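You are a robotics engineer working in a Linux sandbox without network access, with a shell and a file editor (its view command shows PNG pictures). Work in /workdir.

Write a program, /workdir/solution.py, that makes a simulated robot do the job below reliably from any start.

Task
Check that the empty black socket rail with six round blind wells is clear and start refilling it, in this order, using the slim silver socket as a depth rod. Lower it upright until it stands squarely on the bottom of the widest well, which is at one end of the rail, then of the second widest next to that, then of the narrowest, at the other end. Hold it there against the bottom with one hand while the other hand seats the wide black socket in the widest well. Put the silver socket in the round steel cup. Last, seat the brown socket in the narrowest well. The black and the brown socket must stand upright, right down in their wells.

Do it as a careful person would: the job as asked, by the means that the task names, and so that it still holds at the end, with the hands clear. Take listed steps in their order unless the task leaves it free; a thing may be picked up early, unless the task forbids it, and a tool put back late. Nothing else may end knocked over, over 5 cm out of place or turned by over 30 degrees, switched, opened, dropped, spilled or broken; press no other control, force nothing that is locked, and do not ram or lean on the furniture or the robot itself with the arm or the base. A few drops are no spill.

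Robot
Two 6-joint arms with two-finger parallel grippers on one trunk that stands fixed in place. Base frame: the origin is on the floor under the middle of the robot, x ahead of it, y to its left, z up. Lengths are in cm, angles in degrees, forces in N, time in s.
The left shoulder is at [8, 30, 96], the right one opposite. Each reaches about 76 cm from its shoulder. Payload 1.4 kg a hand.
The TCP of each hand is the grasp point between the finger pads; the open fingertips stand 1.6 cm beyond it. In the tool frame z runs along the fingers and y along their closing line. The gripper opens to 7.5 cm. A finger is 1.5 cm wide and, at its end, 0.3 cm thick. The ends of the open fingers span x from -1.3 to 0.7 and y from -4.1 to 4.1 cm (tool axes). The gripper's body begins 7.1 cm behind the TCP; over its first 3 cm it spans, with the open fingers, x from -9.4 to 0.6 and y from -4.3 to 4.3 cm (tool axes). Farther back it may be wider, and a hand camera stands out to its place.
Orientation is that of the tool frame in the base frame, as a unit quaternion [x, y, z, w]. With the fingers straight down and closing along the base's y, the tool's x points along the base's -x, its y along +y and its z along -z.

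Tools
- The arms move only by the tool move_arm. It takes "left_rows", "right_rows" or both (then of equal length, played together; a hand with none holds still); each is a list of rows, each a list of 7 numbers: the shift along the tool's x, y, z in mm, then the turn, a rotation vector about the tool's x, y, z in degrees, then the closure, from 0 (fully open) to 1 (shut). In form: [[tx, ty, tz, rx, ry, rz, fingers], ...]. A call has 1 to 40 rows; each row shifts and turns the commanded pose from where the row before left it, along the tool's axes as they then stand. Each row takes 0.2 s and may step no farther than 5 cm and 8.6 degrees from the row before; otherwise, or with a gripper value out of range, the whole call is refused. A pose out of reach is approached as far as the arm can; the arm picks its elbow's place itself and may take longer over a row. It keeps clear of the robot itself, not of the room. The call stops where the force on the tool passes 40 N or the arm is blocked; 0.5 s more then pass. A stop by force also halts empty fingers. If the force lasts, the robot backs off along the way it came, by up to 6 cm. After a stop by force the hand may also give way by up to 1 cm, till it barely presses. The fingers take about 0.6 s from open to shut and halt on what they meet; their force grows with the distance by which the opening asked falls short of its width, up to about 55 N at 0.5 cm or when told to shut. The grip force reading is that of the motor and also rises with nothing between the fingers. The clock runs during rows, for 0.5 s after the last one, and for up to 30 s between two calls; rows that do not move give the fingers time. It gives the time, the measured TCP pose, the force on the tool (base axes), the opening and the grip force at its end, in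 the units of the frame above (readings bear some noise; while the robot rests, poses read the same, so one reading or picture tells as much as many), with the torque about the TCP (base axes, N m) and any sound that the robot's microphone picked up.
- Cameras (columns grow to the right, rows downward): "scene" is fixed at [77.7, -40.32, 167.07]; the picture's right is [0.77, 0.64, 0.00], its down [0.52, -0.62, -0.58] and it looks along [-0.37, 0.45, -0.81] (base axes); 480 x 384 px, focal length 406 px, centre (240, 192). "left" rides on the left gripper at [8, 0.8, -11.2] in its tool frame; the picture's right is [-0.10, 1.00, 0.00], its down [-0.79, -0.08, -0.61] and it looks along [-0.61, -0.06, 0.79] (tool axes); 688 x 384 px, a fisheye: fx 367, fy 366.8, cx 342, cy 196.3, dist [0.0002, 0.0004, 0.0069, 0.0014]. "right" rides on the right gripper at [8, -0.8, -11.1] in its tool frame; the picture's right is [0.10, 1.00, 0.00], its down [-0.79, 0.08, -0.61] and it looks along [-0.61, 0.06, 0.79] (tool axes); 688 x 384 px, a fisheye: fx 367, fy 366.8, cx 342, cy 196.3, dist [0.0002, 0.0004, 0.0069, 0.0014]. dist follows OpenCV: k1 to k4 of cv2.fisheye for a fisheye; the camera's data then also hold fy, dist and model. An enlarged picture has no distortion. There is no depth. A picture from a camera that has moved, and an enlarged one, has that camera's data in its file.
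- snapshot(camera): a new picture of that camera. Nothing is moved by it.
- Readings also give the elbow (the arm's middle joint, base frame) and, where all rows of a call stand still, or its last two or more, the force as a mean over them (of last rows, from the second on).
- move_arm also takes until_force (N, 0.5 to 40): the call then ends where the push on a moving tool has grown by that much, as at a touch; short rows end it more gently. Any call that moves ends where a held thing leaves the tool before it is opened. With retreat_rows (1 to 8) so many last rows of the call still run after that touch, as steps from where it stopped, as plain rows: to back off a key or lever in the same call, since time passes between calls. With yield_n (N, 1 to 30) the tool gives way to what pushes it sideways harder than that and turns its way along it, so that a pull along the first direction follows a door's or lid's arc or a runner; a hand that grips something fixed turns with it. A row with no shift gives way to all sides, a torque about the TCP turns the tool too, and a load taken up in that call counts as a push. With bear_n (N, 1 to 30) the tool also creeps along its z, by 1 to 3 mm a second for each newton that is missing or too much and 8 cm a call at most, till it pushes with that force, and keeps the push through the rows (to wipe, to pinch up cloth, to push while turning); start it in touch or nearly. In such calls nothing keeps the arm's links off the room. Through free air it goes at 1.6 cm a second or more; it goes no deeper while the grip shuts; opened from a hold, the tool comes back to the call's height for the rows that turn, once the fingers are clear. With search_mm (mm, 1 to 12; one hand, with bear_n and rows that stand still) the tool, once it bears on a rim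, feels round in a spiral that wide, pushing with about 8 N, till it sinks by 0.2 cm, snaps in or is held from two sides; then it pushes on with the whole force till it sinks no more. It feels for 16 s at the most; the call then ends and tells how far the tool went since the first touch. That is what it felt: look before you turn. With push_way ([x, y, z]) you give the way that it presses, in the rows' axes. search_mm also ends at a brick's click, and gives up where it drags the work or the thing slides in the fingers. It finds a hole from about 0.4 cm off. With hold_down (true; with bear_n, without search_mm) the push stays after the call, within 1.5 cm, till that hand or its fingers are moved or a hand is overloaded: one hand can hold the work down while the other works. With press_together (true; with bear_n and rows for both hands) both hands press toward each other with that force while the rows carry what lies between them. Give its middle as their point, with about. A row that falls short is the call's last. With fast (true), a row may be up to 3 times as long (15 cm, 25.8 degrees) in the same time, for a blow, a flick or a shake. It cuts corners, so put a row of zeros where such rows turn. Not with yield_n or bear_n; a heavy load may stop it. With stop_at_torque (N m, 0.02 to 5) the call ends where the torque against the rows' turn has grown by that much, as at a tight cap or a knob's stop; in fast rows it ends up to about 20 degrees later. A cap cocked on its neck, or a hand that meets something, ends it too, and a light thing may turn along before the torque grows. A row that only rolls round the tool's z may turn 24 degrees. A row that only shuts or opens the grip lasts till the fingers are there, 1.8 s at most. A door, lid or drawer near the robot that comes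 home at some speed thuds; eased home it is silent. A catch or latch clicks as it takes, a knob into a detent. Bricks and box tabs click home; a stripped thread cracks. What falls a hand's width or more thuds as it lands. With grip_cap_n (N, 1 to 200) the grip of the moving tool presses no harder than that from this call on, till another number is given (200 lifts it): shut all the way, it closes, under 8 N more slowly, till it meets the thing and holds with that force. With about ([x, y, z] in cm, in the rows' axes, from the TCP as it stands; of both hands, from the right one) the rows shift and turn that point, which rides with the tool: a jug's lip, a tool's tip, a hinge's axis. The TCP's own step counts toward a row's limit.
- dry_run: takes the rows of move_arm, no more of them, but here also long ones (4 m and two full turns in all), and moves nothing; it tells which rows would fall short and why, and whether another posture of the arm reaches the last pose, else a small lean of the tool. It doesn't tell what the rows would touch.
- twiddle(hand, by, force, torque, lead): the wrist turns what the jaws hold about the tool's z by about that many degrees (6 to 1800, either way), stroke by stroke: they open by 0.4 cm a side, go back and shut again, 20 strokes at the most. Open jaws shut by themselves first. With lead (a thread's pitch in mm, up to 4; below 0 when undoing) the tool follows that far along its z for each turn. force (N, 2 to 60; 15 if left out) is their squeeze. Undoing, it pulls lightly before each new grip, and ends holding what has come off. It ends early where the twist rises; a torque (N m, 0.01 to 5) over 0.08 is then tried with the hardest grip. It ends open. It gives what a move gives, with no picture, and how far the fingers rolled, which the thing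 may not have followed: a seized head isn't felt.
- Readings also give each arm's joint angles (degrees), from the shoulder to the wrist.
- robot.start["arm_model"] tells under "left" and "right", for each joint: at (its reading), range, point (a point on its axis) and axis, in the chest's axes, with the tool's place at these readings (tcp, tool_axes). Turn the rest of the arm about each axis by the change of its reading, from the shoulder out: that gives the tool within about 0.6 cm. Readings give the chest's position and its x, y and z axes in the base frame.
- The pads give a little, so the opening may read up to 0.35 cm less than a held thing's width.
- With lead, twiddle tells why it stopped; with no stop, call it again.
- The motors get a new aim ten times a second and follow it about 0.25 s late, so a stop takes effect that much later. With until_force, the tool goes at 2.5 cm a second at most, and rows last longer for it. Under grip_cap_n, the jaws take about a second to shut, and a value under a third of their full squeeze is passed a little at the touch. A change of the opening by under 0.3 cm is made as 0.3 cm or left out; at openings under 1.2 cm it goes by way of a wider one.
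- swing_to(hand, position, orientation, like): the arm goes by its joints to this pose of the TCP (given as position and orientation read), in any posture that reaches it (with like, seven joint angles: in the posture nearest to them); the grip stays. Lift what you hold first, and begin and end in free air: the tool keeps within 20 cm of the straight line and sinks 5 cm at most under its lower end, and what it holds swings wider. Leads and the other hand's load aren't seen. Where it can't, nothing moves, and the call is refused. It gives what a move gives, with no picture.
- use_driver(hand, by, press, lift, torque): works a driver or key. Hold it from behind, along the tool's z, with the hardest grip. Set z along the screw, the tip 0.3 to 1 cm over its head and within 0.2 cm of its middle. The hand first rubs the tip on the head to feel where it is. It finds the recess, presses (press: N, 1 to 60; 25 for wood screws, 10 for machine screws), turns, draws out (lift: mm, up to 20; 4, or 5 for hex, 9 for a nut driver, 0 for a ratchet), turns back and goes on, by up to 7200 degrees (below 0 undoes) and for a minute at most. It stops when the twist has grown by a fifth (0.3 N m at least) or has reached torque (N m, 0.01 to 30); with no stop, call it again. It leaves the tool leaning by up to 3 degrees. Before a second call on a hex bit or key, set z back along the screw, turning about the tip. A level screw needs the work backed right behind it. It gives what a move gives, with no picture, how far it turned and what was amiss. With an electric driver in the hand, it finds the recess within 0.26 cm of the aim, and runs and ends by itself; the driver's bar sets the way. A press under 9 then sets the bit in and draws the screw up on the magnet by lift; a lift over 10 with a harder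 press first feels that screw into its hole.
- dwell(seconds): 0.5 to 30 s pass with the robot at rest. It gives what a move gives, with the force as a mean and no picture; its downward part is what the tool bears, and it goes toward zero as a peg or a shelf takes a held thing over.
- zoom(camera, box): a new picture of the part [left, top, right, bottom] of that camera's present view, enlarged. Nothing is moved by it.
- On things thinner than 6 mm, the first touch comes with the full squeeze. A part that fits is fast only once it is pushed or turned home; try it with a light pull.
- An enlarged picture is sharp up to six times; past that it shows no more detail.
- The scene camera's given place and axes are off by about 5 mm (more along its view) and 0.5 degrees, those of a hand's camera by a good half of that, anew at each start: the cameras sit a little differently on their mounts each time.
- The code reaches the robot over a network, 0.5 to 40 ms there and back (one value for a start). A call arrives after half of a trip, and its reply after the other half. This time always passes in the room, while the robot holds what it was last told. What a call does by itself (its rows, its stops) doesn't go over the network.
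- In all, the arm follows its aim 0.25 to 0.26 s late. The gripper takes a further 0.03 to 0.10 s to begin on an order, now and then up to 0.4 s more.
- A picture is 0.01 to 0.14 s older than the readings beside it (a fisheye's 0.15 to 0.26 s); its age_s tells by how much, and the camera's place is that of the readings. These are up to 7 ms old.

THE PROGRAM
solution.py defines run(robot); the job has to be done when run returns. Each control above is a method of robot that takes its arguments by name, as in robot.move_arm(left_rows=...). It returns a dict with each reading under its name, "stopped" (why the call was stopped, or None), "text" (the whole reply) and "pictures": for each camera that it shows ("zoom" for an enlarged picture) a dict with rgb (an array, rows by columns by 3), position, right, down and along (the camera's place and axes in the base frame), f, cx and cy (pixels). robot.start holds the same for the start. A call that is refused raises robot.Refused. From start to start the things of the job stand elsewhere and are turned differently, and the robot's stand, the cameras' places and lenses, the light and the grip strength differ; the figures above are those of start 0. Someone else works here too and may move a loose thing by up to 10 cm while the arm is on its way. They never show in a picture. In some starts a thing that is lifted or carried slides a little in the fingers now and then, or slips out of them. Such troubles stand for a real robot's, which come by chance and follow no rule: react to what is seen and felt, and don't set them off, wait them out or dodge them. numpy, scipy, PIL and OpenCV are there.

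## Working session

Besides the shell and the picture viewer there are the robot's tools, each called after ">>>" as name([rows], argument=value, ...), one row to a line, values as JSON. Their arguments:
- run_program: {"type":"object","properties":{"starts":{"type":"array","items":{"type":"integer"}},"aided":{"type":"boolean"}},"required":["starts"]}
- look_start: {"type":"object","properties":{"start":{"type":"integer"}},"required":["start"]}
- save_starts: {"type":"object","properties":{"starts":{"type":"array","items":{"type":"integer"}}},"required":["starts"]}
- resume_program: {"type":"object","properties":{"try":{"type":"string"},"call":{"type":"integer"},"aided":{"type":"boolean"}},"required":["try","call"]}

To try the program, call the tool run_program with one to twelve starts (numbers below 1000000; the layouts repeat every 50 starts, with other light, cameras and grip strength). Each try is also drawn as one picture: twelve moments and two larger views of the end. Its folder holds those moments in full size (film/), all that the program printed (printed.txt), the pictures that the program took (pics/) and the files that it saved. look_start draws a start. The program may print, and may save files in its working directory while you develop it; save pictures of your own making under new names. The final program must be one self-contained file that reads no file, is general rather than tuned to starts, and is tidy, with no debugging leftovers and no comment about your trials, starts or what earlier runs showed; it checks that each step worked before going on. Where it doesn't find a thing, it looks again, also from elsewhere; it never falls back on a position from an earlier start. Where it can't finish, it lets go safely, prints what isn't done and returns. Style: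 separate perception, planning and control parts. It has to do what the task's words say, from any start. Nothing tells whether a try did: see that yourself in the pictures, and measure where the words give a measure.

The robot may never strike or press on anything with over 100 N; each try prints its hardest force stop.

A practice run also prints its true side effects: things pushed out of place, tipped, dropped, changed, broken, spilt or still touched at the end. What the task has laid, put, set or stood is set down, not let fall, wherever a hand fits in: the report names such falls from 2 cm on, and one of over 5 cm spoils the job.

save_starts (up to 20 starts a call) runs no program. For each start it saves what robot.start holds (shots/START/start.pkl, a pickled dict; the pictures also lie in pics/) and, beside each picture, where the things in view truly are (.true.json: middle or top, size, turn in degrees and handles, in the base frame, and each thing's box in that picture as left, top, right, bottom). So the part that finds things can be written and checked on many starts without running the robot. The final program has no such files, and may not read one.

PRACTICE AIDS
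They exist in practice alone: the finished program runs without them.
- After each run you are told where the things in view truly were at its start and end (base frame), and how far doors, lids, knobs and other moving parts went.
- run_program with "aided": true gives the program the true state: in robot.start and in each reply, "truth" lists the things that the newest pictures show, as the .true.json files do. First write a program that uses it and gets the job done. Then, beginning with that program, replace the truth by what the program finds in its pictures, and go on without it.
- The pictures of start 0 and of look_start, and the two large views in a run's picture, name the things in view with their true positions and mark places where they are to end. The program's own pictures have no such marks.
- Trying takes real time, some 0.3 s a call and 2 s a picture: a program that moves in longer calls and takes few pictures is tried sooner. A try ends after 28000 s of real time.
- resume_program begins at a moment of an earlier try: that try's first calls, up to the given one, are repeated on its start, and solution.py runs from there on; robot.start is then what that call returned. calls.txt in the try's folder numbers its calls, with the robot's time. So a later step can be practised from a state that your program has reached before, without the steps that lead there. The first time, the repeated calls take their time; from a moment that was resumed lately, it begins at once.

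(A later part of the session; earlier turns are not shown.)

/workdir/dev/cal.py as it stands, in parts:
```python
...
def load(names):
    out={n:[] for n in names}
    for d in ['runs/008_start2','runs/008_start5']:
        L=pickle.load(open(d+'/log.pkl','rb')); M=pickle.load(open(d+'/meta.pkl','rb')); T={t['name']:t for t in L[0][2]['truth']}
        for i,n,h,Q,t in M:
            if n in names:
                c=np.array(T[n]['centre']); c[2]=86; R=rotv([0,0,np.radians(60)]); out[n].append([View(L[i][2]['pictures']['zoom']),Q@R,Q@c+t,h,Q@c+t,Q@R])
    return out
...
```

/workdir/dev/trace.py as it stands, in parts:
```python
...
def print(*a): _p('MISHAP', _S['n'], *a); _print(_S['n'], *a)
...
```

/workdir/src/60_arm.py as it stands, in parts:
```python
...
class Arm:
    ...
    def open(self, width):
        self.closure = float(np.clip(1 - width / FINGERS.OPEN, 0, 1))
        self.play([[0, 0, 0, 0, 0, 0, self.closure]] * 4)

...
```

```bash
cd /workdir && cat src/70_hand.py; cat dev/build.sh; ls dev; cat dev/sum.sh
```

```text
# ======================================================================
# Control: what one hand can do
# ======================================================================

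class Hand:
    """An arm with its camera, and the socket that it holds."""

    CARRY = 7.0        # height over the bench at which a socket's foot is carried

    def __init__(self, robot, side, world):
        self.side, self.world = side, world
        self.arm = Arm(robot, side)
        self.camera = HandCamera(robot, side, self.arm.reading)
        self.held = self.grip = None     # the socket, and a Belief of it in the tool frame
        self.source = self.toll = None   # where it stood, and the planned cost of carrying it

    @property
    def planner(self):
        return Planner(self.arm.reach, self.world, self.arm.error)

    # ----- looking -----

    def view(self, points, margin, subject):
        """A picture of `points`, with all that may hide `subject` marked."""
        tool = self.arm.pose
        view = self.camera.view(tool, points, margin)
        for part in FINGERS.parts(self.arm.width):
            view.block(tool @ part, 0)
        if self.held and self.held is not subject:
            view.block(tool @ self.grip.pose @ self.held.corners, 0)
        for shape, place in self.world.places.items():
            if shape is not subject and isinstance(shape, Socket):
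                view.block(place @ shape.corners)
        return view

    def sight(self, shape, focus=None):
        """Correct the hand's pose by where a thing appears that stands at a known place."""
        place = self.world.places[shape]
        points = place @ shape.corners
        if focus is not None:
            points = place @ shape.tops
            points = points[np.linalg.norm(points - focus, axis=1) < 9]
            points = np.vstack([points, points - 2 * UP])
        radius = min(5.0, 0.6 + 3 * np.sqrt(np.trace(self.arm.cov[:3, :3]) / 3))
        belief = Belief(place, self.arm.cov, self.arm.pose.p)
        match = locate(self.view(points, radius, shape), shape, belief, radius)
        if match.score < CONVINCING:
            raise Mishap(f"the {shape.name} is not where it was")
        self.arm.correct(place @ match.pose.inverse() @ self.arm.pose, match.cov)

    def gripping(self):
        return bool(self.held) and abs(self.arm.width - 2 * self.held.radius + 0.12) < 0.35

    def feel_grip(self):
        if not self.gripping():
            raise Mishap(f"the {self.held.name} is not in the {self.side} hand")

    def check_grip(self, floor=-np.inf):
        """See how the socket sits in the fingers now."""
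        self.feel_grip()
        tool, frame = self.arm.pose, np.kron(np.eye(2), self.arm.pose.R)
        expected = tool @ self.grip.pose
        view = self.view(expected @ self.held.corners, 1.2, self.held)
        crept, slid = (locate(view, self.held, Belief(
            expected, frame @ (self.grip.cov + more) @ frame.T, tool @ PINCH), radius, floor)
            for more, radius in ((spread(0.02, 0.3), 0.3), (spread((0.4, 0.05, 0.4), (1, 9, 1)), 1.5)))
        match = slid if slid.merit > crept.merit + 0.04 else crept
        if match.score > 0.7 * CONVINCING:
            self.grip = Belief(tool.inverse() @ match.pose, frame.T @ match.cov @ frame, PINCH)
            self.arm.tip = self.grip.pose.p

    def check_seat(self, socket, well):
        """See that a socket stands upright and right down in a well."""
        seat = Pose(self.world.bottom(well))
        self.sight(RAIL, seat.p)
        belief = Belief(seat, spread((0.15, 0.15, 0.4), (3, 3, 0.1)), seat.p)
        match = locate(self.view(seat @ socket.corners, 1.2, socket), socket, belief, 1.0, BENCH + RAIL.RIM)
        if match.score < CONVINCING or match.pose.p[2] > seat.p[2] + 0.3 or match.pose.lean > 5:
            raise Mishap(f"the {socket.name} does not stand right down in its well")

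    # ----- moving -----

    def withdraw(self):
        """Go up until the fingers, and what they hold, are above all things."""
        start = self.arm.pose
        wanting = BENCH + self.CARRY - (start @ self.arm.tip)[2]
        if wanting > 0.5:
            for height in (min(wanting, 3.5), wanting):
                self.arm.settle(standoff(start, height), across=0.6, height=0.7, degrees=4)

    def travel(self, goal):
        self.withdraw()
        self.arm.settle(goal, across=1.0, height=1.0, degrees=5)

    def park(self, swing=0):
        """Fold the arm back, turned `swing` degrees away from the other one."""
        base = self.arm.reach.base
        heading = swing * np.sign(base[1])
        self.travel(Pose(base * LEVEL + yaw(heading) @ (23, 0, BENCH + 17), tool_axes(heading, 25)))

    def back_off(self):
        """Come up clear of things after a mishap, with or without the socket."""
        self.arm.wait(1.0)
        if self.held and not self.gripping():
            self.release()
        self.withdraw()
        self.arm.mistrust()

    # ----- handling -----

    def choose_grasp(self, socket, errands):
        grasp = self.planner.grasp(socket, self.world.places[socket], errands)[1]
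        if grasp is None:
            raise Mishap(f"the {self.side} hand has no way to take the {socket.name}")
        return grasp

    def take(self, socket, errands):
        """Take up a standing socket in a way that suits the berths in `errands`."""
        self.arm.cov = self.arm.cov + spread((1, 1, 0.3), 0.5)
        self.travel(standoff(self.choose_grasp(socket, errands), 9))
        if not self.camera.checked:
            self.arm.open(FINGERS.OPEN)
            self.camera.check_mount()
        self.sight(socket)
        grasp = self.choose_grasp(socket, errands)
        self.arm.open(2 * socket.radius + PLAY)
        for height in (5, 2.9):
            self.arm.settle(standoff(grasp, height), across=0.25)
            self.sight(socket)
        for height in (0.8, 0, 0):
            self.arm.settle(standoff(grasp, height), across=0.12, height=0.25, degrees=1.5)
            self.sight(socket)
        if np.linalg.norm(self.arm.miss(grasp)[0]) > 0.6:
            raise Mishap(f"the {self.side} hand did not get round the {socket.name}")
        place = self.world.places.pop(socket)
        self.held, self.source = socket, place.p
        self.toll = self.planner.toll(socket, grasp.inverse() @ place, errands)
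        self.arm.open(0)
        self.grip = Belief(self.arm.pose.inverse() @ place, spread(0.15, 2.5), PINCH)
        self.arm.tip = self.grip.pose.p
        self.feel_grip()
        self.arm.rise(2.2)
        self.check_grip()

    def fingertip(self):
        """Height of the fingertips over the foot of the held socket."""
        return (self.grip.pose.inverse() @ FINGERTIP)[2]

    def fetch(self, socket, errands):
        """Get a socket in hand; stand it down and take it anew if it has slid too far."""
        for _ in range(3):
            if self.held:
                toll = self.planner.toll(socket, self.grip.pose, errands)
                if socket.height - self.fingertip() > 1.0 and toll < 1.3 * self.toll + 0.7:
                    return
                self.stand(self.planner.on_bench(socket, self.source))
            self.take(socket, errands)

    def approach(self, berths, landmark, rim):
        """Bring the held socket over the best of `berths`, to just above height `rim`."""
        _, berth, slant = self.planner.delivery(self.held, self.grip.pose, berths)
        if berth is None:
            raise Mishap(f"the {self.side} hand can't bring the {self.held.name} to its place")

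        def goal(height):
            """The tool pose with the socket's foot at this height over the bench."""
            pose = self.planner.holding(self.grip.pose, berth, slant)
            return standoff(pose, BENCH + height - berth.foot[2])

        def look():
            self.check_grip()
            if landmark:
                self.sight(landmark, berth.foot if landmark is RAIL else None)

        if landmark or np.hypot(*self.arm.miss(goal(0))[0][:2]) > 1.5:
            self.arm.cov = self.arm.cov + spread((0.7, 0.7, 0.2), 0.5)
            self.travel(goal(max(self.CARRY, rim + 3)))
            look()
        self.arm.settle(goal(rim + 2.2), across=0.25)
        look()
        return berth, goal

    def lower_into(self, well, press):
        """Lower the held socket into a well until it, or the fingers, bear on the rail."""
        socket = self.held
        berth, goal = self.approach(self.planner.in_well(well), RAIL, RAIL.RIM)
        room = RAIL.WELLS[well][1] - socket.radius
        outward = self.arm.reach.outward(berth.foot)
        depth = RAIL.RIM - RAIL.FLOOR
        for nudge in (0, 0, 0.15, -0.15, 0.3, -0.3):
            for _ in range(3):
                above = goal(RAIL.RIM + 0.9).shifted(nudge * outward)
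                self.arm.settle(above, across=max(0.07, 0.35 * room), height=0.45, degrees=1.3)
                self.check_grip()
                self.sight(RAIL, berth.foot)
                shift, swing = self.arm.miss(goal(RAIL.RIM + 0.9).shifted(nudge * outward))
                if np.hypot(*shift[:2]) < max(0.12, 0.5 * room) and np.degrees(np.linalg.norm(swing)) < 2:
                    break
            bottom = goal(RAIL.FLOOR).shifted(nudge * outward)
            if self.arm.sink(bottom, 1.0, depth, depth - 0.6) < depth - 0.6:
                touch = max(0, depth - self.fingertip())
                if self.arm.sink(bottom, press, touch) > touch + 0.45:
                    raise Mishap(f"the {socket.name} sticks in the well")
                return self.feel_grip()
        raise Mishap(f"the {socket.name} does not go into the well")

    def release(self):
        """Let go of the socket where it stands."""
        self.arm.ease()
        socket, self.held, self.arm.tip = self.held, None, PINCH
        self.arm.open(2 * socket.radius + 1.2)

    def sound(self, well, press):
        """Stand the silver socket on the bottom of a well and stay there, pressing on it."""
        self.lower_into(well, press)
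        self.arm.wait(1.5)
        self.check_grip(BENCH + RAIL.RIM)
        self.sight(RAIL, self.world.bottom(well))
        if not self.stands_in(well):
            raise Mishap("the silver socket does not stand squarely on the bottom of the well")

    def stands_in(self, well):
        """Whether the socket is held upright on the bottom of a well."""
        if not self.gripping():
            return False
        place = self.arm.pose @ self.grip.pose
        off = place.p - self.world.bottom(well)
        return np.hypot(*off[:2]) < 1.2 and abs(off[2]) < 0.3 and place.lean < 3.5

    def seat(self, well):
        """Put the held socket down in a well."""
        socket = self.held
        self.lower_into(well, 0.5)
        self.release()
        self.world.seated[socket] = well
        self.world.put(socket, Pose(self.world.bottom(well)))
        self.arm.rise(3.5)
        self.check_seat(socket, well)
        self.withdraw()

    def stand(self, berths):
        """Stand the held socket on the bench."""
        socket = self.held
        goal = self.approach(berths, None, 0)[1]
        if self.arm.sink(goal(0), 0.7, 0.3, -2.5) > 1.2:
            raise Mishap(f"something is in the way of the {socket.name}")
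        self.feel_grip()
        self.arm.ease()
        self.world.put(socket, Pose(self.arm.pose @ self.arm.tip * LEVEL + BENCH * UP))
        self.release()
        self.arm.rise(3)
        self.sight(socket)

    def put_in_cup(self):
        berth, goal = self.approach(self.planner.in_cup(), CUP, CUP.RIM)
        self.arm.settle(goal(CUP.RIM + 0.5), across=0.2)
        self.sight(CUP)
        self.arm.settle(goal(berth.foot[2] - BENCH + 1.5), across=0.2)
        self.arm.sink(goal(berth.foot[2] - BENCH), 0.7, 0.2, 0.1 if berth.drop else -1.5)
        self.feel_grip()
        self.release()
        self.withdraw()


#!/bin/bash
cd /workdir; cat src/*.py > dev/prog.py
if [ "$1" = final ]; then cp dev/prog.py solution.py; else cat dev/prog.py dev/trace.py $1 > solution.py; fi
python3 -c "import ast;ast.parse(open('solution.py').read())" && wc -l dev/prog.py
P.pkl
a.png
b.png
build.sh
bundle.py
cal.py
cal2.py
cal3.py
cal4.py
cm.pkl
core.py
e1.py
e2.py
e3.py
e4.py
e5.py
e6.py
ed.py
explib.py
fit0.py
kin.py
lay.py
m0.png
m12.png
m24.png
m36.png
mk.sh
mont.py
mv.py
mv2.py
prog.py
shapes_cal.py
slides.py
sum.sh
t_plan.py
tab.py
tl.py
trace.py
v1.py
v10.py
v11.py
v12.py
v13.py
v2.py
v3.py
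v4.py
v5.py
v6.py
v7.py
v8.py
v9.py
x1.py
#!/bin/bash
# short summary of runs
for r in "$@"; do echo "== $r"; grep -E "MISHAP|!!|FAIL|EXC|Error|END (sound|seat|put)" $r/trace.txt | sed -E 's/ (silver|black|brown) socket \[[^]]*\]//; s/  +/ /g' | cut -c1-150; done
```

```bash
cd /workdir && cat dev/trace.py; cat dev/tl.py; ls runs | tail -30; ls runs/016_start12 runs/016_start12/film; cat dev/slides.py
```

```text
# ---------------- development tracing (not part of the final program) ----------------
import pickle as _pk, traceback as _tb
np.set_printoptions(suppress=True, precision=2, linewidth=200)
_N = {'silver socket': 'deep socket', 'black socket': 'impact socket', 'brown socket': 'wrench socket', 'socket rail': 'socket rail', 'steel cup': 'steel parts cup'}
_S = dict(n=0, truth={}, fits=[], moves=[], out=[], t=0)
def _p(*a): _S['out'].append(' '.join(str(x) for x in a))
class _Rob:
    def __init__(s, r): s._r = r; s.start = r.start; s.Refused = r.Refused; s._t(r.start)
    def _t(s, o):
        for t in o.get('truth') or []: _S['truth'][t['name']] = t
    def __getattr__(s, name):
        def f(**kw):
            o = getattr(s._r, name)(**kw); _S['n'] += 1; s._t(o); _S['t'] = o.get('time', _S['t'])
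            if name != 'zoom': _S['moves'].append((_S['n'], name, kw, {k: v for k, v in o.items() if k not in ('pictures', 'text', 'truth')}))
            if o.get('stopped') or 'thud' in o.get('text', ''): _p('  !!', _S['n'], o.get('stopped'), o['text'][-200:] if 'thud' in o['text'] else '')
            return o
        return f
def _true(shape):
    t = _S['truth'].get(_N[shape.name])
    return (np.array(t['centre']), t['tilt']) if t else (np.full(3, np.nan), -1)
def _rel(s):
    tr = _S['truth'].get('socket rail')
    if not tr: return None
    return Pose(np.array(tr['centre']) - 1.1 * UP, yaw(tr['yaw'] + 180)).inverse() @ _true(s)[0] - s.height / 2 * UP
_loc = locate
def locate(view, shape, belief, radius, floor=-np.inf):
    m = _loc(view, shape, belief, radius, floor); _S['m'] = m; _S.setdefault('ms', []).append(m); _S['v'] = view; _S['b'] = (belief, radius, floor); return m
def _keep(kind, hand, shape, pose):
    v = _S['v']; b, r, fl = _S['b']
    _S['fits'].append(dict(n=_S['n'], kind=kind, side=hand.side, shape=getattr(shape, 'name', 'fingers'), cam=(v.pose.p, v.pose.R), f=v.f, c=v.centre + .5, jpg=cv2.imencode('.png', v.rgb)[1],
        blocked=cv2.imencode('.png', np.clip(v.blocked_beyond * 4, 0, 255).astype(np.uint8))[1], belief=(b.pose.p, b.pose.R, b.cov, b.pivot), radius=r, floor=fl, pose=(pose.p, pose.R), truth=dict(_S['truth'])))
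def _wrap(cls, name, after=None, before=None):
    g = getattr(cls, name)
    def f(self, *a, **k):
        pre = before(self, *a, **k) if before else None
        r = 'EXC'
        try: r = g(self, *a, **k); return r
        finally:
            if after: after(self, pre, r, *a, **k)
    setattr(cls, name, f)
def _sight(h, pre, r, shape, *a):
    m = _S['m']; _keep('sight', h, shape, m.pose); d = h.arm.pose
    _p(f'  {_S["n"]:3d} sight {h.side[0]} {shape.name[:6]} sc {m.score:.2f} sh {m.share:.2f} ppc {_S["v"].pixels_per_cm(m.pose.p):3.0f} tipz {(d @ h.arm.tip)[2]:.2f} d', d.p - pre.p, np.degrees(turn_vector(d.R @ pre.R.T)).round(1), 'err', d.p - h.arm.reading.p, np.degrees(turn_vector(h.arm.error.R)).round(1), 'FAIL' if r == 'EXC' else '')
_wrap(Hand, 'sight', _sight, lambda h, *a: h.arm.pose)
def _grip(h, pre, r, *a, **k):
    if r == 'EXC': return
    a_, b_ = _S['ms'][-2:]; g = h.grip.pose; s = h.arm.pose @ g; _keep('grip', h, h.held, s); c, t = _true(h.held); e = s @ (h.held.height / 2 * UP) - c
    if RAIL in h.world.places:
        rel = h.world.places[RAIL]; tr = _S['truth']['socket rail']; Tr = Pose(np.array(tr['centre']) - 1.1 * UP, yaw(tr['yaw'] + 180)); e = Tr @ rel.inverse() @ s @ (h.held.height / 2 * UP) - c
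    o = h.arm.reach.outward(s.p); e = np.array([e @ o, e @ np.cross(UP, o), e[2]])
    _p(f'  {_S["n"]:3d} grip  {h.side[0]} {h.held.name[:6]} sc {a_.score:.2f}/{b_.score:.2f} mer {a_.merit:.2f}/{b_.merit:.2f} sh {a_.share:.2f} w {h.arm.width} foot', g.p, 'd', g.p - pre.p, f'{degrees_between(g.axis, pre.axis):.1f} lean {s.lean:.1f} true {t} est-true', e)
_wrap(Hand, 'check_grip', _grip, lambda h, *a, **k: h.grip.pose)
_wrap(HandCamera, 'check_mount', lambda c, pre, r: (_keep('mount', c, FINGERS, _S['m'].pose), _p('  mount', c.side, f'{_S["m"].score:.2f}', _S['m'].pose.p)))
_wrap(Arm, 'settle', lambda a, pre, r, goal, *x, **k: _p(f'  {_S["n"]:3d} settle {a.side[0]} {_S["n"] - pre} calls {r}', a.miss(goal)[0], f'{np.degrees(np.linalg.norm(a.miss(goal)[1])):.1f}') if r is not True or _S['n'] - pre > 3 else 0, lambda *a, **k: _S['n'])
_wrap(Arm, 'sink', lambda a, pre, r, goal, *x: _p(f'  {_S["n"]:3d} sink {a.side[0]} {_S["n"] - pre} calls load',a.load[:3],'miss', a.miss(goal)[0], f'{np.degrees(np.linalg.norm(a.miss(goal)[1])):.1f}'), lambda *a, **k: _S['n'])
_wrap(Planner, 'grasp', lambda p, pre, r, s, *a: _p('  plan', s.name, a[0].p, r if r == 'EXC' or r[1] is None else f'cost {r[0]:.2f} tilt {degrees_between(r[1].axis, -UP):.0f} slant {np.degrees(np.arctan2(*r[1].axis[1::-1])) - p.reach.bearing(r[1].p):.0f} bite {86 + s.height - (r[1] @ FINGERTIP)[2]:.1f}'))
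for _m in ('take', 'sound', 'seat', 'stand', 'put_in_cup'):
    def _end(h, pre, r, *a, _m=_m, **k):
        s = h.held or pre or SILVER
        if _S['truth'] and r != 'EXC': h.arm.robot.zoom(camera='scene', box=[0, 0, 480, 384])
        _p(f'{_S["n"]:3d} END {_m} {h.side} t={_S["t"]}', s.name, *_true(s), 'rel', _rel(s), 'silver', _rel(SILVER), _true(SILVER)[1], 'EXC' if r == 'EXC' else '')
    _wrap(Hand, _m, _end, lambda h, *a, **k: h.held)
def _seat(h, pre, r, s, well):
    m = _S['m']; _keep('seat', h, s, m.pose); _p(f'  {_S["n"]:3d} seat? {s.name} sc {m.score:.2f} sh {m.share:.2f} lean {m.pose.lean:.1f}', m.pose.p - h.world.bottom(well), r)
_wrap(Hand, 'check_seat', _seat)
_wrap(Planner, 'delivery', None)
_print = print
def print(*a): _p('MISHAP', _S['n'], *a); _print(_S['n'], *a)
_fnd = find
def find(view, shape, *a, **k):
    _S['ms'] = []; r = _fnd(view, shape, *a, **k); ms = sorted(_S['ms'], key=lambda m: -m.merit)
    other = [m for m in ms if np.linalg.norm(m.pose.p - ms[0].pose.p) > 2.5 or (shape is RAIL and m.pose.gap(ms[0].pose)[1] > 30)]
    _p(f'  {_S["n"]:3d} find', shape.name, r.p if r else None, 'true', _true(shape)[0], f'sc {ms[0].score:.2f} sh {ms[0].share:.2f}' if ms else '', f'next {other[0].score:.2f}' if other else '')
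    if _S.get('lastv') is not view: _S['lastv'] = view; _S['fits'].append(dict(n=_S['n'], kind='survey', cam=(view.pose.p, view.pose.R), f=view.f, c=view.centre + .5, jpg=cv2.imencode('.png', view.rgb)[1], truth=dict(_S['truth'])))
    return r
_run = run
def run(robot):
    try: _run(_Rob(robot))
    except Exception: _p(_tb.format_exc()); print(_tb.format_exc()[-300:])
    open('trace.txt', 'w').write('\n'.join(_S['out']) + '\n'); _pk.dump(dict(fits=_S['fits'], moves=_S['moves']), open('trace.pkl', 'wb'))
import sys,pickle,time,glob; sys.path.insert(0,'/workdir/dev'); from prog import *
np.set_printoptions(suppress=True,precision=2,linewidth=200)
N={'silver socket':'deep socket','black socket':'impact socket','brown socket':'wrench socket','socket rail':'socket rail','steel cup':'steel parts cup'}
SH={s.name:s for s in (SILVER,BLACK,BROWN,RAIL,CUP)}
def fits(run): return pickle.load(open(run+'/trace.pkl','rb'))['fits']
def mkview(f):
    v=View(dict(rgb=cv2.imdecode(f['jpg'],1),f=f['f'],cx=f['c'][0],cy=f['c'][1]),Pose(*f['cam']))
    if 'blocked' in f: b=cv2.imdecode(f['blocked'],0).astype(np.float32); v.blocked_beyond=np.where(b==255,np.inf,b/4).astype(np.float32)
    return v
def mkbelief(f): p,R,c,pv=f['belief']; return Belief(Pose(p,R),c,pv)
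def truepose(f,name=None):
    t=f['truth'][N[name or f['shape']]]; return Pose([*t['centre'][:2],86],yaw(t['yaw']+180))
def draw(v,shape,pose,size=400,g=.6,flip=True,floor=-np.inf,pad=1.15):
    u=v.contour(shape,pose).pixels; u=np.clip(u,0,v.size); m=(u.min(0)+u.max(0))/2; w=(u.max(0)-u.min(0)).max()/2*pad+5; k=size/2/w; u=v.contour(shape,pose,floor).pixels
    im=cv2.warpAffine((255*(v.rgb/255)**g).astype(np.uint8),np.float32([[k,0,size/2-k*m[0]],[0,k,size/2-k*m[1]]]),(size,size),flags=cv2.INTER_CUBIC)
    for x in ((u-m)*k+size/2): cv2.circle(im,tuple((x*16).round().astype(int)),14,(0,255,0),-1,cv2.LINE_AA,4)
    return np.ascontiguousarray(im[::-1,::-1] if flip else im)
def sheet(ims,n,f='/workdir/dev/a.png'):
    ims=list(ims)+[ims[0]*0]*(-len(ims)%n); cv2.imwrite(f,np.vstack([np.hstack(ims[i:i+n]) for i in range(0,len(ims),n)])[...,::-1])
006_start1
006_start2
007_start5
008_start2
008_start5
009_start1
010_start1
011_start1
012_start0
013_start22
013_start37
013_start9
014_start0
014_start22
015_start1
015_start2
015_start3
015_start4
015_start7
015_start9
016_start10
016_start11
016_start12
016_start13
016_start17
016_start27
016_start3
016_start5
016_start6
016_start8
runs/016_start12:
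calls.txt
film
film.png
pics
printed.txt
solution.py
trace.pkl
trace.txt

runs/016_start12/film:
00_0s.png
01_33s.png
02_49s.png
03_65s.png
04_82s.png
05_101s.png
06_112s.png
07_132s.png
08_157s.png
09_185s.png
10_236s.png
11_287s.png
import sys,re,numpy as np
for r in sys.argv[1:]:
    for l in open(r+'/trace.txt'):
        m=re.search(r'grip .* d \[([^\]]*)\] ([\d.]+) lean',l)
        if m and (np.linalg.norm(np.array(m[1].split(),float))>.2 or float(m[2])>2): print(r[5:],re.sub(' +',' ',l.strip())[:150])
```

```bash
cd /workdir && for s in 12 13 3; do echo "=== $s"; grep -n -E "left the tool" runs/016_start$s/trace.txt runs/016_start$s/calls.txt | cut -c1-250; done
```

```text
=== 12
=== 13
runs/016_start13/trace.txt:85:  !! 203 stopped in row 3 (left hand): the held thing left the tool; the commanded pose is now the measured one 01]
runs/016_start13/trace.txt:88:stopped in row 3 (left hand): the held thing left the tool; the commanded pose is now the measured one
runs/016_start13/trace.txt:91:MISHAP 203 the left arm stopped: stopped in row 3 (left hand): the held thing left the tool; the commanded pose is now the measured one
=== 3
runs/016_start3/trace.txt:93:  !! 205 stopped in row 6 (left hand): the held thing left the tool; the commanded pose is now the measured one 
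runs/016_start3/trace.txt:96:MISHAP 205 the left arm stopped: stopped in row 6 (left hand): the held thing left the tool; the commanded pose is now the measured one
```

```bash
cd /workdir && for s in 12 13 3; do echo "=== $s"; grep -n -B14 -A12 -m1 -E "MISHAP" runs/016_start$s/trace.txt | cut -c1-220; done
```

```text
=== 12
68-  158 sink r 5 calls load [0. 0. 0.] miss [ 0.07  0.03 -1.12] 0.2
69-  168 sink r 10 calls load [-1.25 -0.85 -1.96] miss [-0.3  -0.19  0.04] 1.1
70-  170 grip  r silver sc 0.72/0.75 mer 0.36/0.38 sh 0.50 w 1.39 foot [2.39 0.   4.04] d [ 0.01 -0.01 -0.01] 0.2 lean 0.9 true 1 est-true [-0.16 -0.1  -0.05]
71-  171 sight r socket sc 0.72 sh 0.71 ppc  46 tipz 86.37 d [0.08 0.25 0.02] [ 0.1 -0.7  0.2] err [-0.72 -0.23  0.53] [ 0.6 -2.9 -0.1] 
72-172 END sound right t=174.8 silver socket [54.1  3.  88.9] 1 rel [-8.01 -0.12  0.4 ] silver [-8.01 -0.12  0.4 ] 1 
73-  plan black socket [39.78 16.62 86.  ] cost 0.36 tilt 36 slant -0 bite 1.9
74-  174 sight l black  sc 0.67 sh 1.00 ppc  45 tipz 97.60 d [ 0.03 -0.    0.12] [-0.2 -0.2  0. ] err [-0.78 -1.02  0.31] [ 0.1 -1.6 -1.4] 
75-  plan black socket [39.78 16.62 86.  ] cost 0.37 tilt 36 slant -0 bite 1.9
76-  177 sight l black  sc 0.61 sh 1.00 ppc  89 tipz 92.89 d [ 0.08  0.04 -0.04] [-0.1 -0.  -0.5] err [-0.7  -0.98  0.27] [ 0.4 -1.6 -1.1] 
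77-  179 sight l black  sc 0.60 sh 1.00 ppc  92 tipz 90.47 d [ 0.01 -0.04  0.  ] [ 0.1 -0.   0.2] err [-0.68 -1.02  0.28] [ 0.3 -1.6 -1.2] 
78-  181 sight l black  sc 0.60 sh 1.00 ppc 100 tipz 88.48 d [-0.   -0.05 -0.01] [-0.  -0.   0.1] err [-0.68 -1.07  0.27] [ 0.2 -1.6 -1.2] 
79-  184 sight l black  sc 0.62 sh 1.00 ppc 108 tipz 87.80 d [-0.   -0.06 -0.  ] [-0.   0.1  0.1] err [-0.68 -1.13  0.27] [ 0.2 -1.6 -1.3] 
80-  186 sight l black  sc 0.60 sh 1.00 ppc 112 tipz 87.68 d [-0.03 -0.05  0.  ] [-0.  -0.  -0.6] err [-0.71 -1.18  0.28] [ 0.5 -1.6 -0.9] 
81-189 END take left t=191.6 black socket [40.3 17.5 87.5] 0 rel [-2.4  19.17  0.  ] silver [-8.06 -0.04  0.4 ] 1 EXC
82:MISHAP 189 the black socket is not in the left hand
83-  204 find socket rail [57.65  9.15 86.  ] true [58.1 10.  87.1] sc 0.69 sh 1.00 next 0.48
84-  204 find steel cup [ 63.05 -23.57  86.  ] true [ 63.3 -23.   88.5] sc 0.68 sh 1.00 next 0.28
85-  204 find black socket None true [40.3 17.5 87.5] sc 0.41 sh 1.00 next 0.33
86-  204 find brown socket [ 51.   -18.74  86.  ] true [ 51.2 -18.   88. ] sc 0.70 sh 1.00 next 0.40
87-  217 find black socket None true [40.3 17.5 87.5] sc 0.39 sh 1.00 next 0.27
88-  230 find black socket None true [40.3 17.5 87.5] sc 0.39 sh 1.00 next 0.30
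89-MISHAP 230 not to be seen: black socket
90-  243 find socket rail [57.66  9.15 86.  ] true [58.1 10.  87.1] sc 0.69 sh 1.00 next 0.50
91-  243 find steel cup [ 63.05 -23.56  86.  ] true [ 63.3 -23.   88.5] sc 0.69 sh 1.00 next 0.24
92-  243 find black socket None true [40.3 17.5 87.5] sc 0.40 sh 1.00 next 0.28
93-  243 find brown socket [ 51.   -18.73  86.  ] true [ 51.2 -18.   88. ] sc 0.70 sh 1.00 next 0.40
94-  256 find black socket None true [40.3 17.5 87.5] sc 0.40 sh 1.00 next 0.33
=== 13
77-  plan black socket [38.25 15.2  86.  ] cost 0.78 tilt 45 slant 0 bite 1.9
78-  188 sight l black  sc 0.71 sh 1.00 ppc  93 tipz 92.73 d [ 0.04 -0.13 -0.03] [-0.1 -0.2  0.6] err [ 0.02  0.46 -0.12] [0.1 0.4 3.3] 
79-  190 sight l black  sc 0.72 sh 1.00 ppc  96 tipz 90.65 d [ 0.03  0.01 -0.  ] [ 0.  -0.1 -0.1] err [ 0.05  0.47 -0.12] [0.2 0.3 3.5] 
80-  192 sight l black  sc 0.72 sh 1.00 ppc 107 tipz 88.54 d [0.05 0.03 0.01] [0.1 0.1 0. ] err [ 0.1   0.51 -0.11] [0.1 0.5 3.5] 
81-  195 sight l black  sc 0.65 sh 1.00 ppc 115 tipz 87.71 d [ 0.06  0.09 -0.  ] [-0.2 -0.2  0.3] err [ 0.16  0.6  -0.11] [0.  0.2 3.1] 
82-  196 sight l black  sc 0.64 sh 1.00 ppc 127 tipz 87.71 d [ 0.  0. -0.] [-0.  -0.1 -0.2] err [ 0.16  0.6  -0.12] [0.1 0.1 3.3] 
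83-  200 grip  l black  sc 0.68/0.68 mer 0.43/0.43 sh 0.63 w 3.05 foot [1.1  0.   2.37] d [-0.05  0.1   0.05] 0.4 lean 0.3 true 0 est-true [0.23 0.29 0.05]
84-201 END take left t=208.5 black socket [38.  14.9 89.6] 0 rel [ 7.13 27.44  2.1 ] silver [-8.36 -0.32  0.4 ] 1 
85-  !! 203 stopped in row 3 (left hand): the held thing left the tool; the commanded pose is now the measured one 01]
86-chest axes: [[1.0, 0.0, 0.0], [0.0, 1.0, 0.0], [0.0, 0.0, 1.0]]
87-heard: thud, thud, thud, thud
88-stopped in row 3 (left hand): the held thing left the tool; the commanded pose is now the measured one
89-  203 settle l 1 calls EXC [-0.02 -0.04  0.09] 0.3
90-203 END seat left t=211.9 black socket [-9.  48.8  4.4] 137 rel [ 12.99  85.1  -83.1 ] silver [-8.22 -0.36  0.5 ] 1 EXC
91:MISHAP 203 the left arm stopped: stopped in row 3 (left hand): the held thing left the tool; the commanded pose is now the measured one
92-  !! 204 None gles: [20.4, 24.9, 0.0, 100.3, 8.4, 90.8, 0.1]
93-right_elbow: [18.28, -25.37, 120.0]
94-chest position: [-0.01, 0.0, 96.01]
95-chest axes: [[1.0, 0.0, 0.0], [0.0, 1.0, 0.0], [0.0, 0.0, 1.0]]
96-heard: thud, thud
97-  216 find socket rail [58.31 -4.69 86.  ] true [58.2 -5.  87.1] sc 0.77 sh 1.00 next 0.56
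98-  216 find steel cup [ 67.66 -21.88  86.  ] true [ 67.5 -22.   88.5] sc 0.73 sh 1.00 next 0.28
99-  216 find black socket None true [ 66.2 141.8   1.5] sc 0.43 sh 1.00 next 0.42
100-  216 find brown socket [ 41.45 -14.66  86.  ] true [ 41.4 -15.   88. ] sc 0.67 sh 1.00 next 0.36
101-  228 find black socket None true [ 66.2 141.8   1.5] sc 0.42 sh 1.00 next 0.42
102-  240 find black socket None true [ 66.2 141.8   1.5] sc 0.43 sh 1.00 next 0.42
103-MISHAP 240 not to be seen: black socket
=== 3
63-  145 grip  r silver sc 0.76/0.76 mer 0.65/0.66 sh 0.86 w 1.34 foot [1.84 0.01 5.29] d [-0.   -0.01  0.01] 0.1 lean 0.2 true 0 est-true [ 0.04  0.06 -0.  ]
64-  146 sight r socket sc 0.77 sh 0.68 ppc  46 tipz 90.71 d [ 0.   -0.09  0.02] [ 0.1  0.2 -0. ] err [-0.23 -0.06  0.22] [-0.1 -0.4 -0.1] 
65-  148 grip  r silver sc 0.79/0.79 mer 0.68/0.69 sh 0.86 w 1.34 foot [1.85 0.01 5.29] d [ 0.  0. -0.] 0.1 lean 0.4 true 0 est-true [-0.02 -0.04  0.08]
66-  149 sight r socket sc 0.76 sh 0.66 ppc  46 tipz 88.87 d [-0.    0.03 -0.02] [0.1 0.1 0.1] err [-0.23 -0.03  0.2 ] [-0.2 -0.4 -0.1] 
67-  152 sink r 3 calls load [0. 0. 0.] miss [ 0.03  0.12 -0.76] 0.7
68-  159 sink r 7 calls load [-0.87 -0.21 -2.  ] miss [ 0.02 -0.   -0.02] 0.4
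69-  161 grip  r silver sc 0.78/0.79 mer 0.43/0.44 sh 0.55 w 1.34 foot [1.86 0.01 5.28] d [ 0.01 -0.   -0.01] 0.2 lean 0.2 true 1 est-true [-0.01  0.17  0.01]
70-  162 sight r socket sc 0.74 sh 0.68 ppc  43 tipz 86.41 d [ 0.03 -0.15  0.01] [ 0.3  0.2 -0.4] err [-0.2  -0.18  0.21] [-0.4 -0.2  0.3] 
71-163 END sound right t=159.2 silver socket [ 53.8 -12.5  88.9] 1 rel [-8.6  -0.11  0.4 ] silver [-8.6  -0.11  0.4 ] 1 
72-  plan black socket [39.15  3.06 86.  ] cost 0.88 tilt 45 slant 25 bite 1.9
73-  165 sight l black  sc 0.73 sh 1.00 ppc  46 tipz 97.31 d [0.21 0.54 0.34] [ 0.3 -1.8  0.2] err [ 0.27  0.49 -0.46] [-1.8  0.7  3.5] 
74-  plan black socket [39.15  3.06 86.  ] cost 0.89 tilt 45 slant 25 bite 1.9
75-  168 sight l black  sc 0.02 sh 1.00 ppc  89 tipz 92.94 d [0. 0. 0.] [0. 0. 0.] err [ 0.26  0.49 -0.47] [-1.8  0.7  3.5] FAIL
76-168 END take left t=166.0 silver socket [ 53.8 -12.5  88.9] 1 rel [-8.6  -0.11  0.4 ] silver [-8.6  -0.11  0.4 ] 1 EXC
77:MISHAP 168 the black socket is not where it was
78-  180 find socket rail [57.98 -5.23 86.  ] true [58.  -5.  87.1] sc 0.76 sh 1.00 next 0.49
79-  180 find steel cup None true [ 54.6 -34.6  88.5] sc 0.23 sh 1.00 next 0.20
80-  180 find black socket [43.99  6.1  86.  ] true [43.9  6.2 87.5] sc 0.66 sh 1.00 next 0.35
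81-  180 find brown socket None true [ 55.4 -22.2  88. ] sc 0.41 sh 1.00 next 0.36
82-  plan black socket [43.99  6.1  86.  ] cost 0.92 tilt 45 slant 25 bite 1.9
83-  182 sight l black  sc 0.73 sh 1.00 ppc  44 tipz 95.61 d [-0.03 -0.1  -0.17] [ 1.5  0.1 -0. ] err [ 0.09  0.22 -0.44] [-2.1  0.7  3.1] 
84-  plan black socket [43.99  6.1  86.  ] cost 0.91 tilt 45 slant 25 bite 1.9
85-  186 sight l black  sc 0.71 sh 1.00 ppc  98 tipz 93.01 d [ 0.09  0.06 -0.  ] [-0.   0.1 -0.2] err [ 0.19  0.27 -0.45] [-1.9  0.8  3.2] 
86-  188 sight l black  sc 0.71 sh 1.00 ppc  95 tipz 90.77 d [-0.05 -0.03  0.02] [-0.1 -0.   0.2] err [ 0.14  0.24 -0.43] [-1.9  0.8  3.1] 
87-  191 sight l black  sc 0.70 sh 1.00 ppc 105 tipz 88.49 d [ 0.03 -0.01 -0.01] [ 0.1 -0.4  0. ] err [ 0.17  0.23 -0.44] [-2.   0.4  3.1] 
88-  195 settle l 4 calls True [-0.09  0.05 -0.  ] 0.4
89-  196 sight l black  sc 0.70 sh 1.00 ppc 114 tipz 87.73 d [ 0.05  0.08 -0.01] [-0.  -0.  -0.2] err [ 0.22  0.31 -0.46] [-1.9  0.3  3.3] 
```

View /workdir/runs/016_start12/film.png

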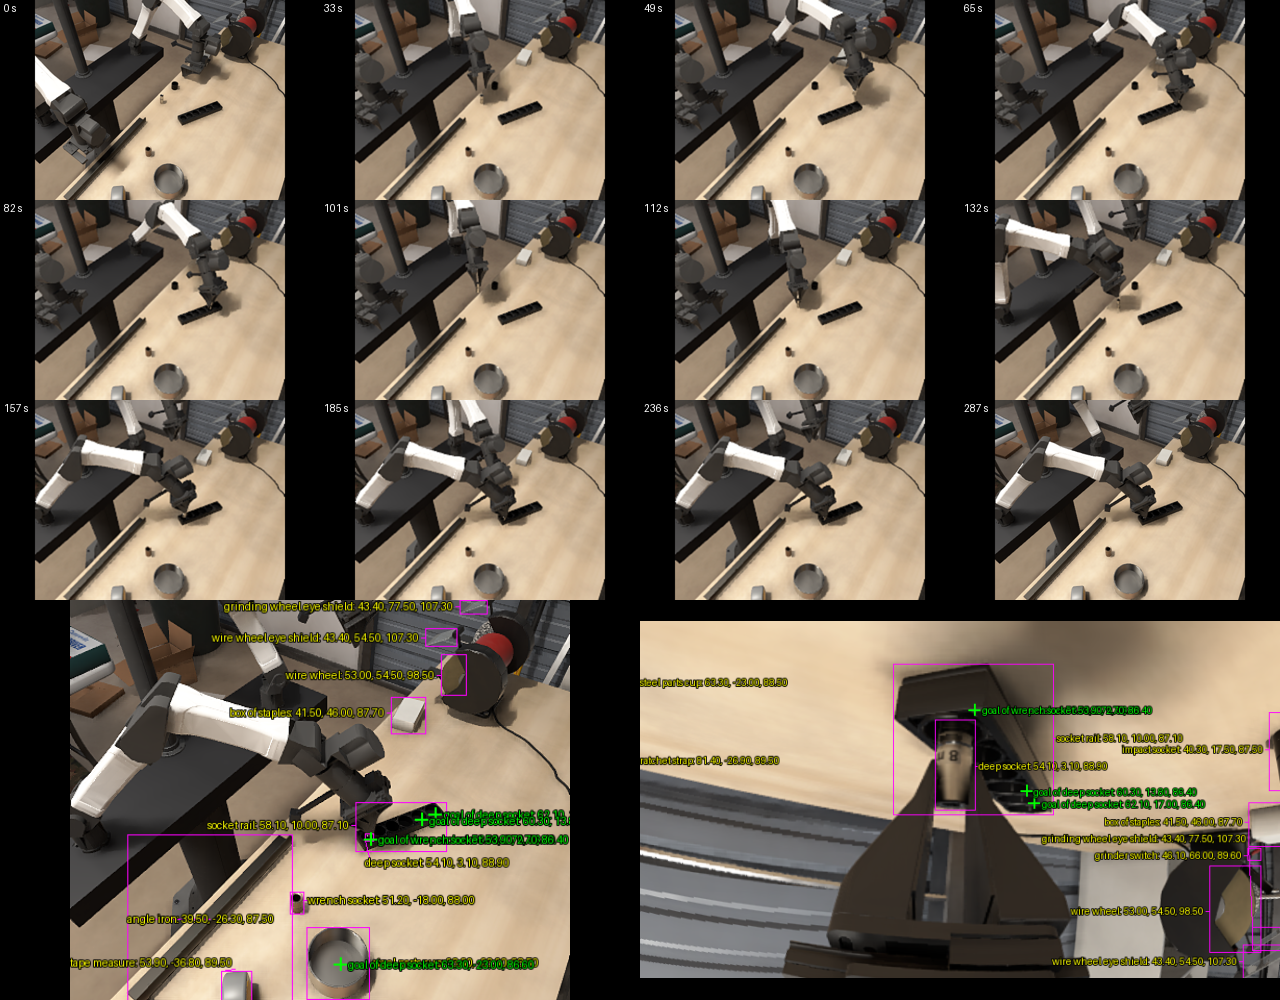

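```bash
cd /workdir && cat > dev/mv3.py <<'E'
import sys,pickle,numpy as np
np.set_printoptions(suppress=True,precision=2,linewidth=200)
run,side,a,b=sys.argv[1],sys.argv[2],int(sys.argv[3]),int(sys.argv[4])
for n,name,kw,o in pickle.load(open(run+'/trace.pkl','rb'))['moves']:
    if a<=n<=b:
        rows=np.array(kw.get(side+'_rows',[[0]*7]))
        print(n,name,len(rows),'sum',rows[:,:6].sum(0),'cl %.2f'%rows[-1,6],'t',o['time'],'p',o[side+'_position'],'w',o[side+'_grip_width'],'gf',o[side+'_grasp_force'],o.get('stopped'),{k:v for k,v in o.items() if 'heard' in k or 'sound' in k})
E
python3 dev/mv3.py runs/016_start12 left 184 192; echo;  python3 dev/mv3.py runs/016_start13 left 195 205; echo; python3 dev/mv3.py runs/016_start3 left 196 208; sed -n 88,112p runs/016_start3/trace.txt | cut -c1-200
```

```text
185 move_arm 3 sum [ 0.75  1.01 -0.48 -0.01 -0.02  0.09] cl 0.26 t 187.4 p [39.84, 17.94, 88.43] w 5.61 gf 0.0 None {}
187 move_arm 4 sum [0. 0. 0. 0. 0. 0.] cl 1.00 t 189.3 p [39.82, 17.95, 88.34] w 3.11 gf 58.8 None {}
188 move_arm 3 sum [-12.36   0.47 -18.19   0.     0.     0.  ] cl 1.00 t 190.5 p [39.19, 18.22, 89.41] w 3.11 gf 59.0 None {}
189 move_arm 3 sum [-12.01   0.15  -5.47  -0.04  -1.95  -0.01] cl 1.00 t 191.6 p [39.98, 17.9, 90.74] w 2.16 gf 0.1 None {}
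190 dwell 1 sum [0 0 0 0 0 0] cl 0.00 t 193.1 p [39.99, 17.9, 90.75] w 0.0 gf 45.3 None {}
191 move_arm 4 sum [0. 0. 0. 0. 0. 0.] cl 0.42 t 194.7 p [40.03, 17.88, 90.99] w 4.41 gf 0.1 None {}
192 move_arm 4 sum [-16.3    0.6  -22.31   0.     0.     0.  ] cl 0.42 t 196.0 p [40.34, 17.78, 93.79] w 4.41 gf 0.2 None {}

197 move_arm 4 sum [0. 0. 0. 0. 0. 0.] cl 1.00 t 206.2 p [37.38, 15.05, 88.57] w 3.05 gf 52.4 None {}
198 move_arm 3 sum [-15.58  -0.92 -15.51   0.     0.     0.  ] cl 1.00 t 207.4 p [36.74, 15.3, 89.68] w 3.05 gf 52.6 None {}
199 move_arm 3 sum [-12.55  -0.39  -2.79   0.19  -2.04  -0.14] cl 1.00 t 208.5 p [37.26, 15.1, 90.72] w 3.05 gf 53.1 None {}
202 move_arm 4 sum [-25.64  -1.61 -23.77   0.     0.     0.  ] cl 1.00 t 210.2 p [37.47, 14.99, 94.37] w 3.05 gf 53.1 None {}
203 move_arm 3 sum [ -1.72  -0.03 -15.9   -0.03   0.62  -0.05] cl 1.00 t 211.9 p [36.55, 15.46, 95.49] w 0.0 gf 40.9 stopped in row 3 (left hand): the held thing left the tool; the commanded pose is now the measured one {'heard': 'thud, thud, thud, thud'}
204 dwell 1 sum [0 0 0 0 0 0] cl 0.00 t 213.4 p [36.55, 15.46, 95.49] w 0.0 gf 41.0 None {'heard': 'thud, thud'}
205 move_arm 4 sum [0. 0. 0. 0. 0. 0.] cl 0.42 t 215.2 p [36.55, 15.45, 95.5] w 4.37 gf 0.0 None {}

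197 move_arm 3 sum [ 0.8  -0.33 -0.79 -0.05  0.07 -0.14] cl 0.26 t 194.1 p [43.14, 5.93, 89.1] w 5.54 gf 0.1 None {}
198 move_arm 3 sum [ 0.8  -0.5  -0.77 -0.05  0.07 -0.14] cl 0.26 t 195.2 p [43.01, 5.91, 88.99] w 5.54 gf 0.0 None {}
200 move_arm 4 sum [0. 0. 0. 0. 0. 0.] cl 1.00 t 197.0 p [42.91, 5.9, 88.88] w 2.99 gf 55.4 None {}
201 move_arm 3 sum [-15.5   -1.4  -15.55   0.     0.     0.  ] cl 1.00 t 198.2 p [42.22, 6.38, 89.69] w 2.99 gf 55.0 None {}
202 move_arm 3 sum [-14.82  -4.89  -4.38   0.96  -2.43  -0.76] cl 1.00 t 199.3 p [42.75, 6.0, 90.83] w 2.99 gf 54.9 None {}
205 move_arm 8 sum [-6.47  2.72 -3.14 16.87  4.33 17.96] cl 1.00 t 201.5 p [43.47, 5.69, 92.21] w 0.0 gf 42.3 stopped in row 6 (left hand): the held thing left the tool; the commanded pose is now the measured one {}
206 dwell 1 sum [0 0 0 0 0 0] cl 0.00 t 203.0 p [43.47, 5.69, 92.21] w 0.0 gf 42.4 None {}
207 move_arm 4 sum [0. 0. 0. 0. 0. 0.] cl 0.42 t 204.7 p [43.47, 5.69, 92.21] w 4.34 gf 0.1 None {}
208 move_arm 3 sum [-15.31  -1.37 -15.7    0.     0.     0.  ] cl 0.42 t 205.8 p [43.39, 5.69, 93.63] w 4.34 gf 0.1 None {}
  195 settle l 4 calls True [-0.09  0.05 -0.  ] 0.4
  196 sight l black  sc 0.70 sh 1.00 ppc 114 tipz 87.73 d [ 0.05  0.08 -0.01] [-0.  -0.  -0.2] err [ 0.22  0.31 -0.46] [-1.9  0.3  3.3] 
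  199 sight l black  sc 0.68 sh 1.00 ppc 120 tipz 87.60 d [ 0.02  0.08 -0.01] [0.1 0.1 0.3] err [ 0.24  0.39 -0.47] [-2.2  0.4  3.1] 
  203 grip  l black  sc 0.44/0.65 mer 0.28/0.49 sh 0.65 w 2.99 foot [ 1.51 -0.06  2.78] d [0.43 0.03 0.46] 3.1 lean 2.8 true 2 est-true [0.04 0.09 0.11]
204 END take left t=199.3 black socket [43.7  6.3 88.7] 2 rel [ 2.59 18.12  1.2 ] silver [-8.56  0.02  0.4 ] 1 
  !! 205 stopped in row 6 (left hand): the held thing left the tool; the commanded pose is now the measured one 
  205 settle l 1 calls EXC [-0.57  0.57 -0.49] 4.6
205 END stand left t=201.5 black socket [43.3  6.1 87.5] 0 rel [ 2.21 18.37  0.  ] silver [-8.51 -0.06  0.4 ] 1 EXC
MISHAP 205 the left arm stopped: stopped in row 6 (left hand): the held thing left the tool; the commanded pose is now the measured one
  220 find socket rail [58.   -5.22 86.  ] true [58.1 -5.  87.1] sc 0.76 sh 1.00 next 0.49
  220 find steel cup None true [ 54.6 -34.6  88.5] sc 0.23 sh 1.00 next 0.22
  220 find black socket None true [43.3  6.1 87.5] sc 0.37 sh 1.00 next 0.38
  220 find brown socket None true [ 55.4 -22.2  88. ] sc 0.31 sh 1.00 next 0.28
  232 find steel cup None true [ 54.6 -34.6  88.5] sc 0.22 sh 1.00 next 0.21
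  232 find black socket [43.34  6.05 86.  ] true [43.3  6.1 87.5] sc 0.67 sh 1.00 next 0.36
  232 find brown socket None true [ 55.4 -22.2  88. ] sc 0.42 sh 1.00 next 0.28
  plan black socket [43.34  6.05 86.  ] cost 0.93 tilt 45 slant 25 bite 1.9
  234 sight l black  sc 0.72 sh 1.00 ppc  46 tipz 97.12 d [ 0.06  0.12 -0.14] [1.3 0.1 0. ] err [ 0.21  0.36 -0.42] [-2.2  0.6  2.7] 
  plan black socket [43.34  6.05 86.  ] cost 0.91 tilt 45 slant 25 bite 1.9
  238 sight l black  sc 0.69 sh 1.00 ppc  89 tipz 92.24 d [-0.02 -0.18 -0.09] [0.2 0.  1. ] err [ 0.19  0.18 -0.51] [-3.1  0.6  2.2] 
  241 sight l black  sc 0.68 sh 1.00 ppc  94 tipz 90.60 d [0.02 0.04 0.01] [-0.2  0.  -0.3] err [ 0.21  0.21 -0.5 ] [-2.7  0.6  2.2] 
  243 sight l black  sc 0.61 sh 1.00 ppc 108 tipz 88.59 d [0.09 0.15 0.04] [ 0.  -0.4  0.2] err [ 0.3   0.36 -0.46] [-2.9  0.2  2.2] 
  246 sight l black  sc 0.60 sh 1.00 ppc 115 tipz 87.75 d [ 0.03 -0.01 -0.01] [ 0.1 -0.1  0.2] err [ 0.32  0.34 -0.47] [-3.1  0.2  2.1] 
  247 sight l black  sc 0.59 sh 1.00 ppc 126 tipz 87.74 d [ 0. -0. -0.] [0.  0.  0.1] err [ 0.32  0.34 -0.47] [-3.2  0.2  2. ] 
  251 grip  l black  sc 0.71/0.71 mer 0.47/0.47 sh 0.67 w 3.05 foot [ 1.29 -0.    2.45] d [-0.05  0.09  0.05] 0.6 lean 0.8 true 0 est-true [0.13 0.05 0.07]
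```

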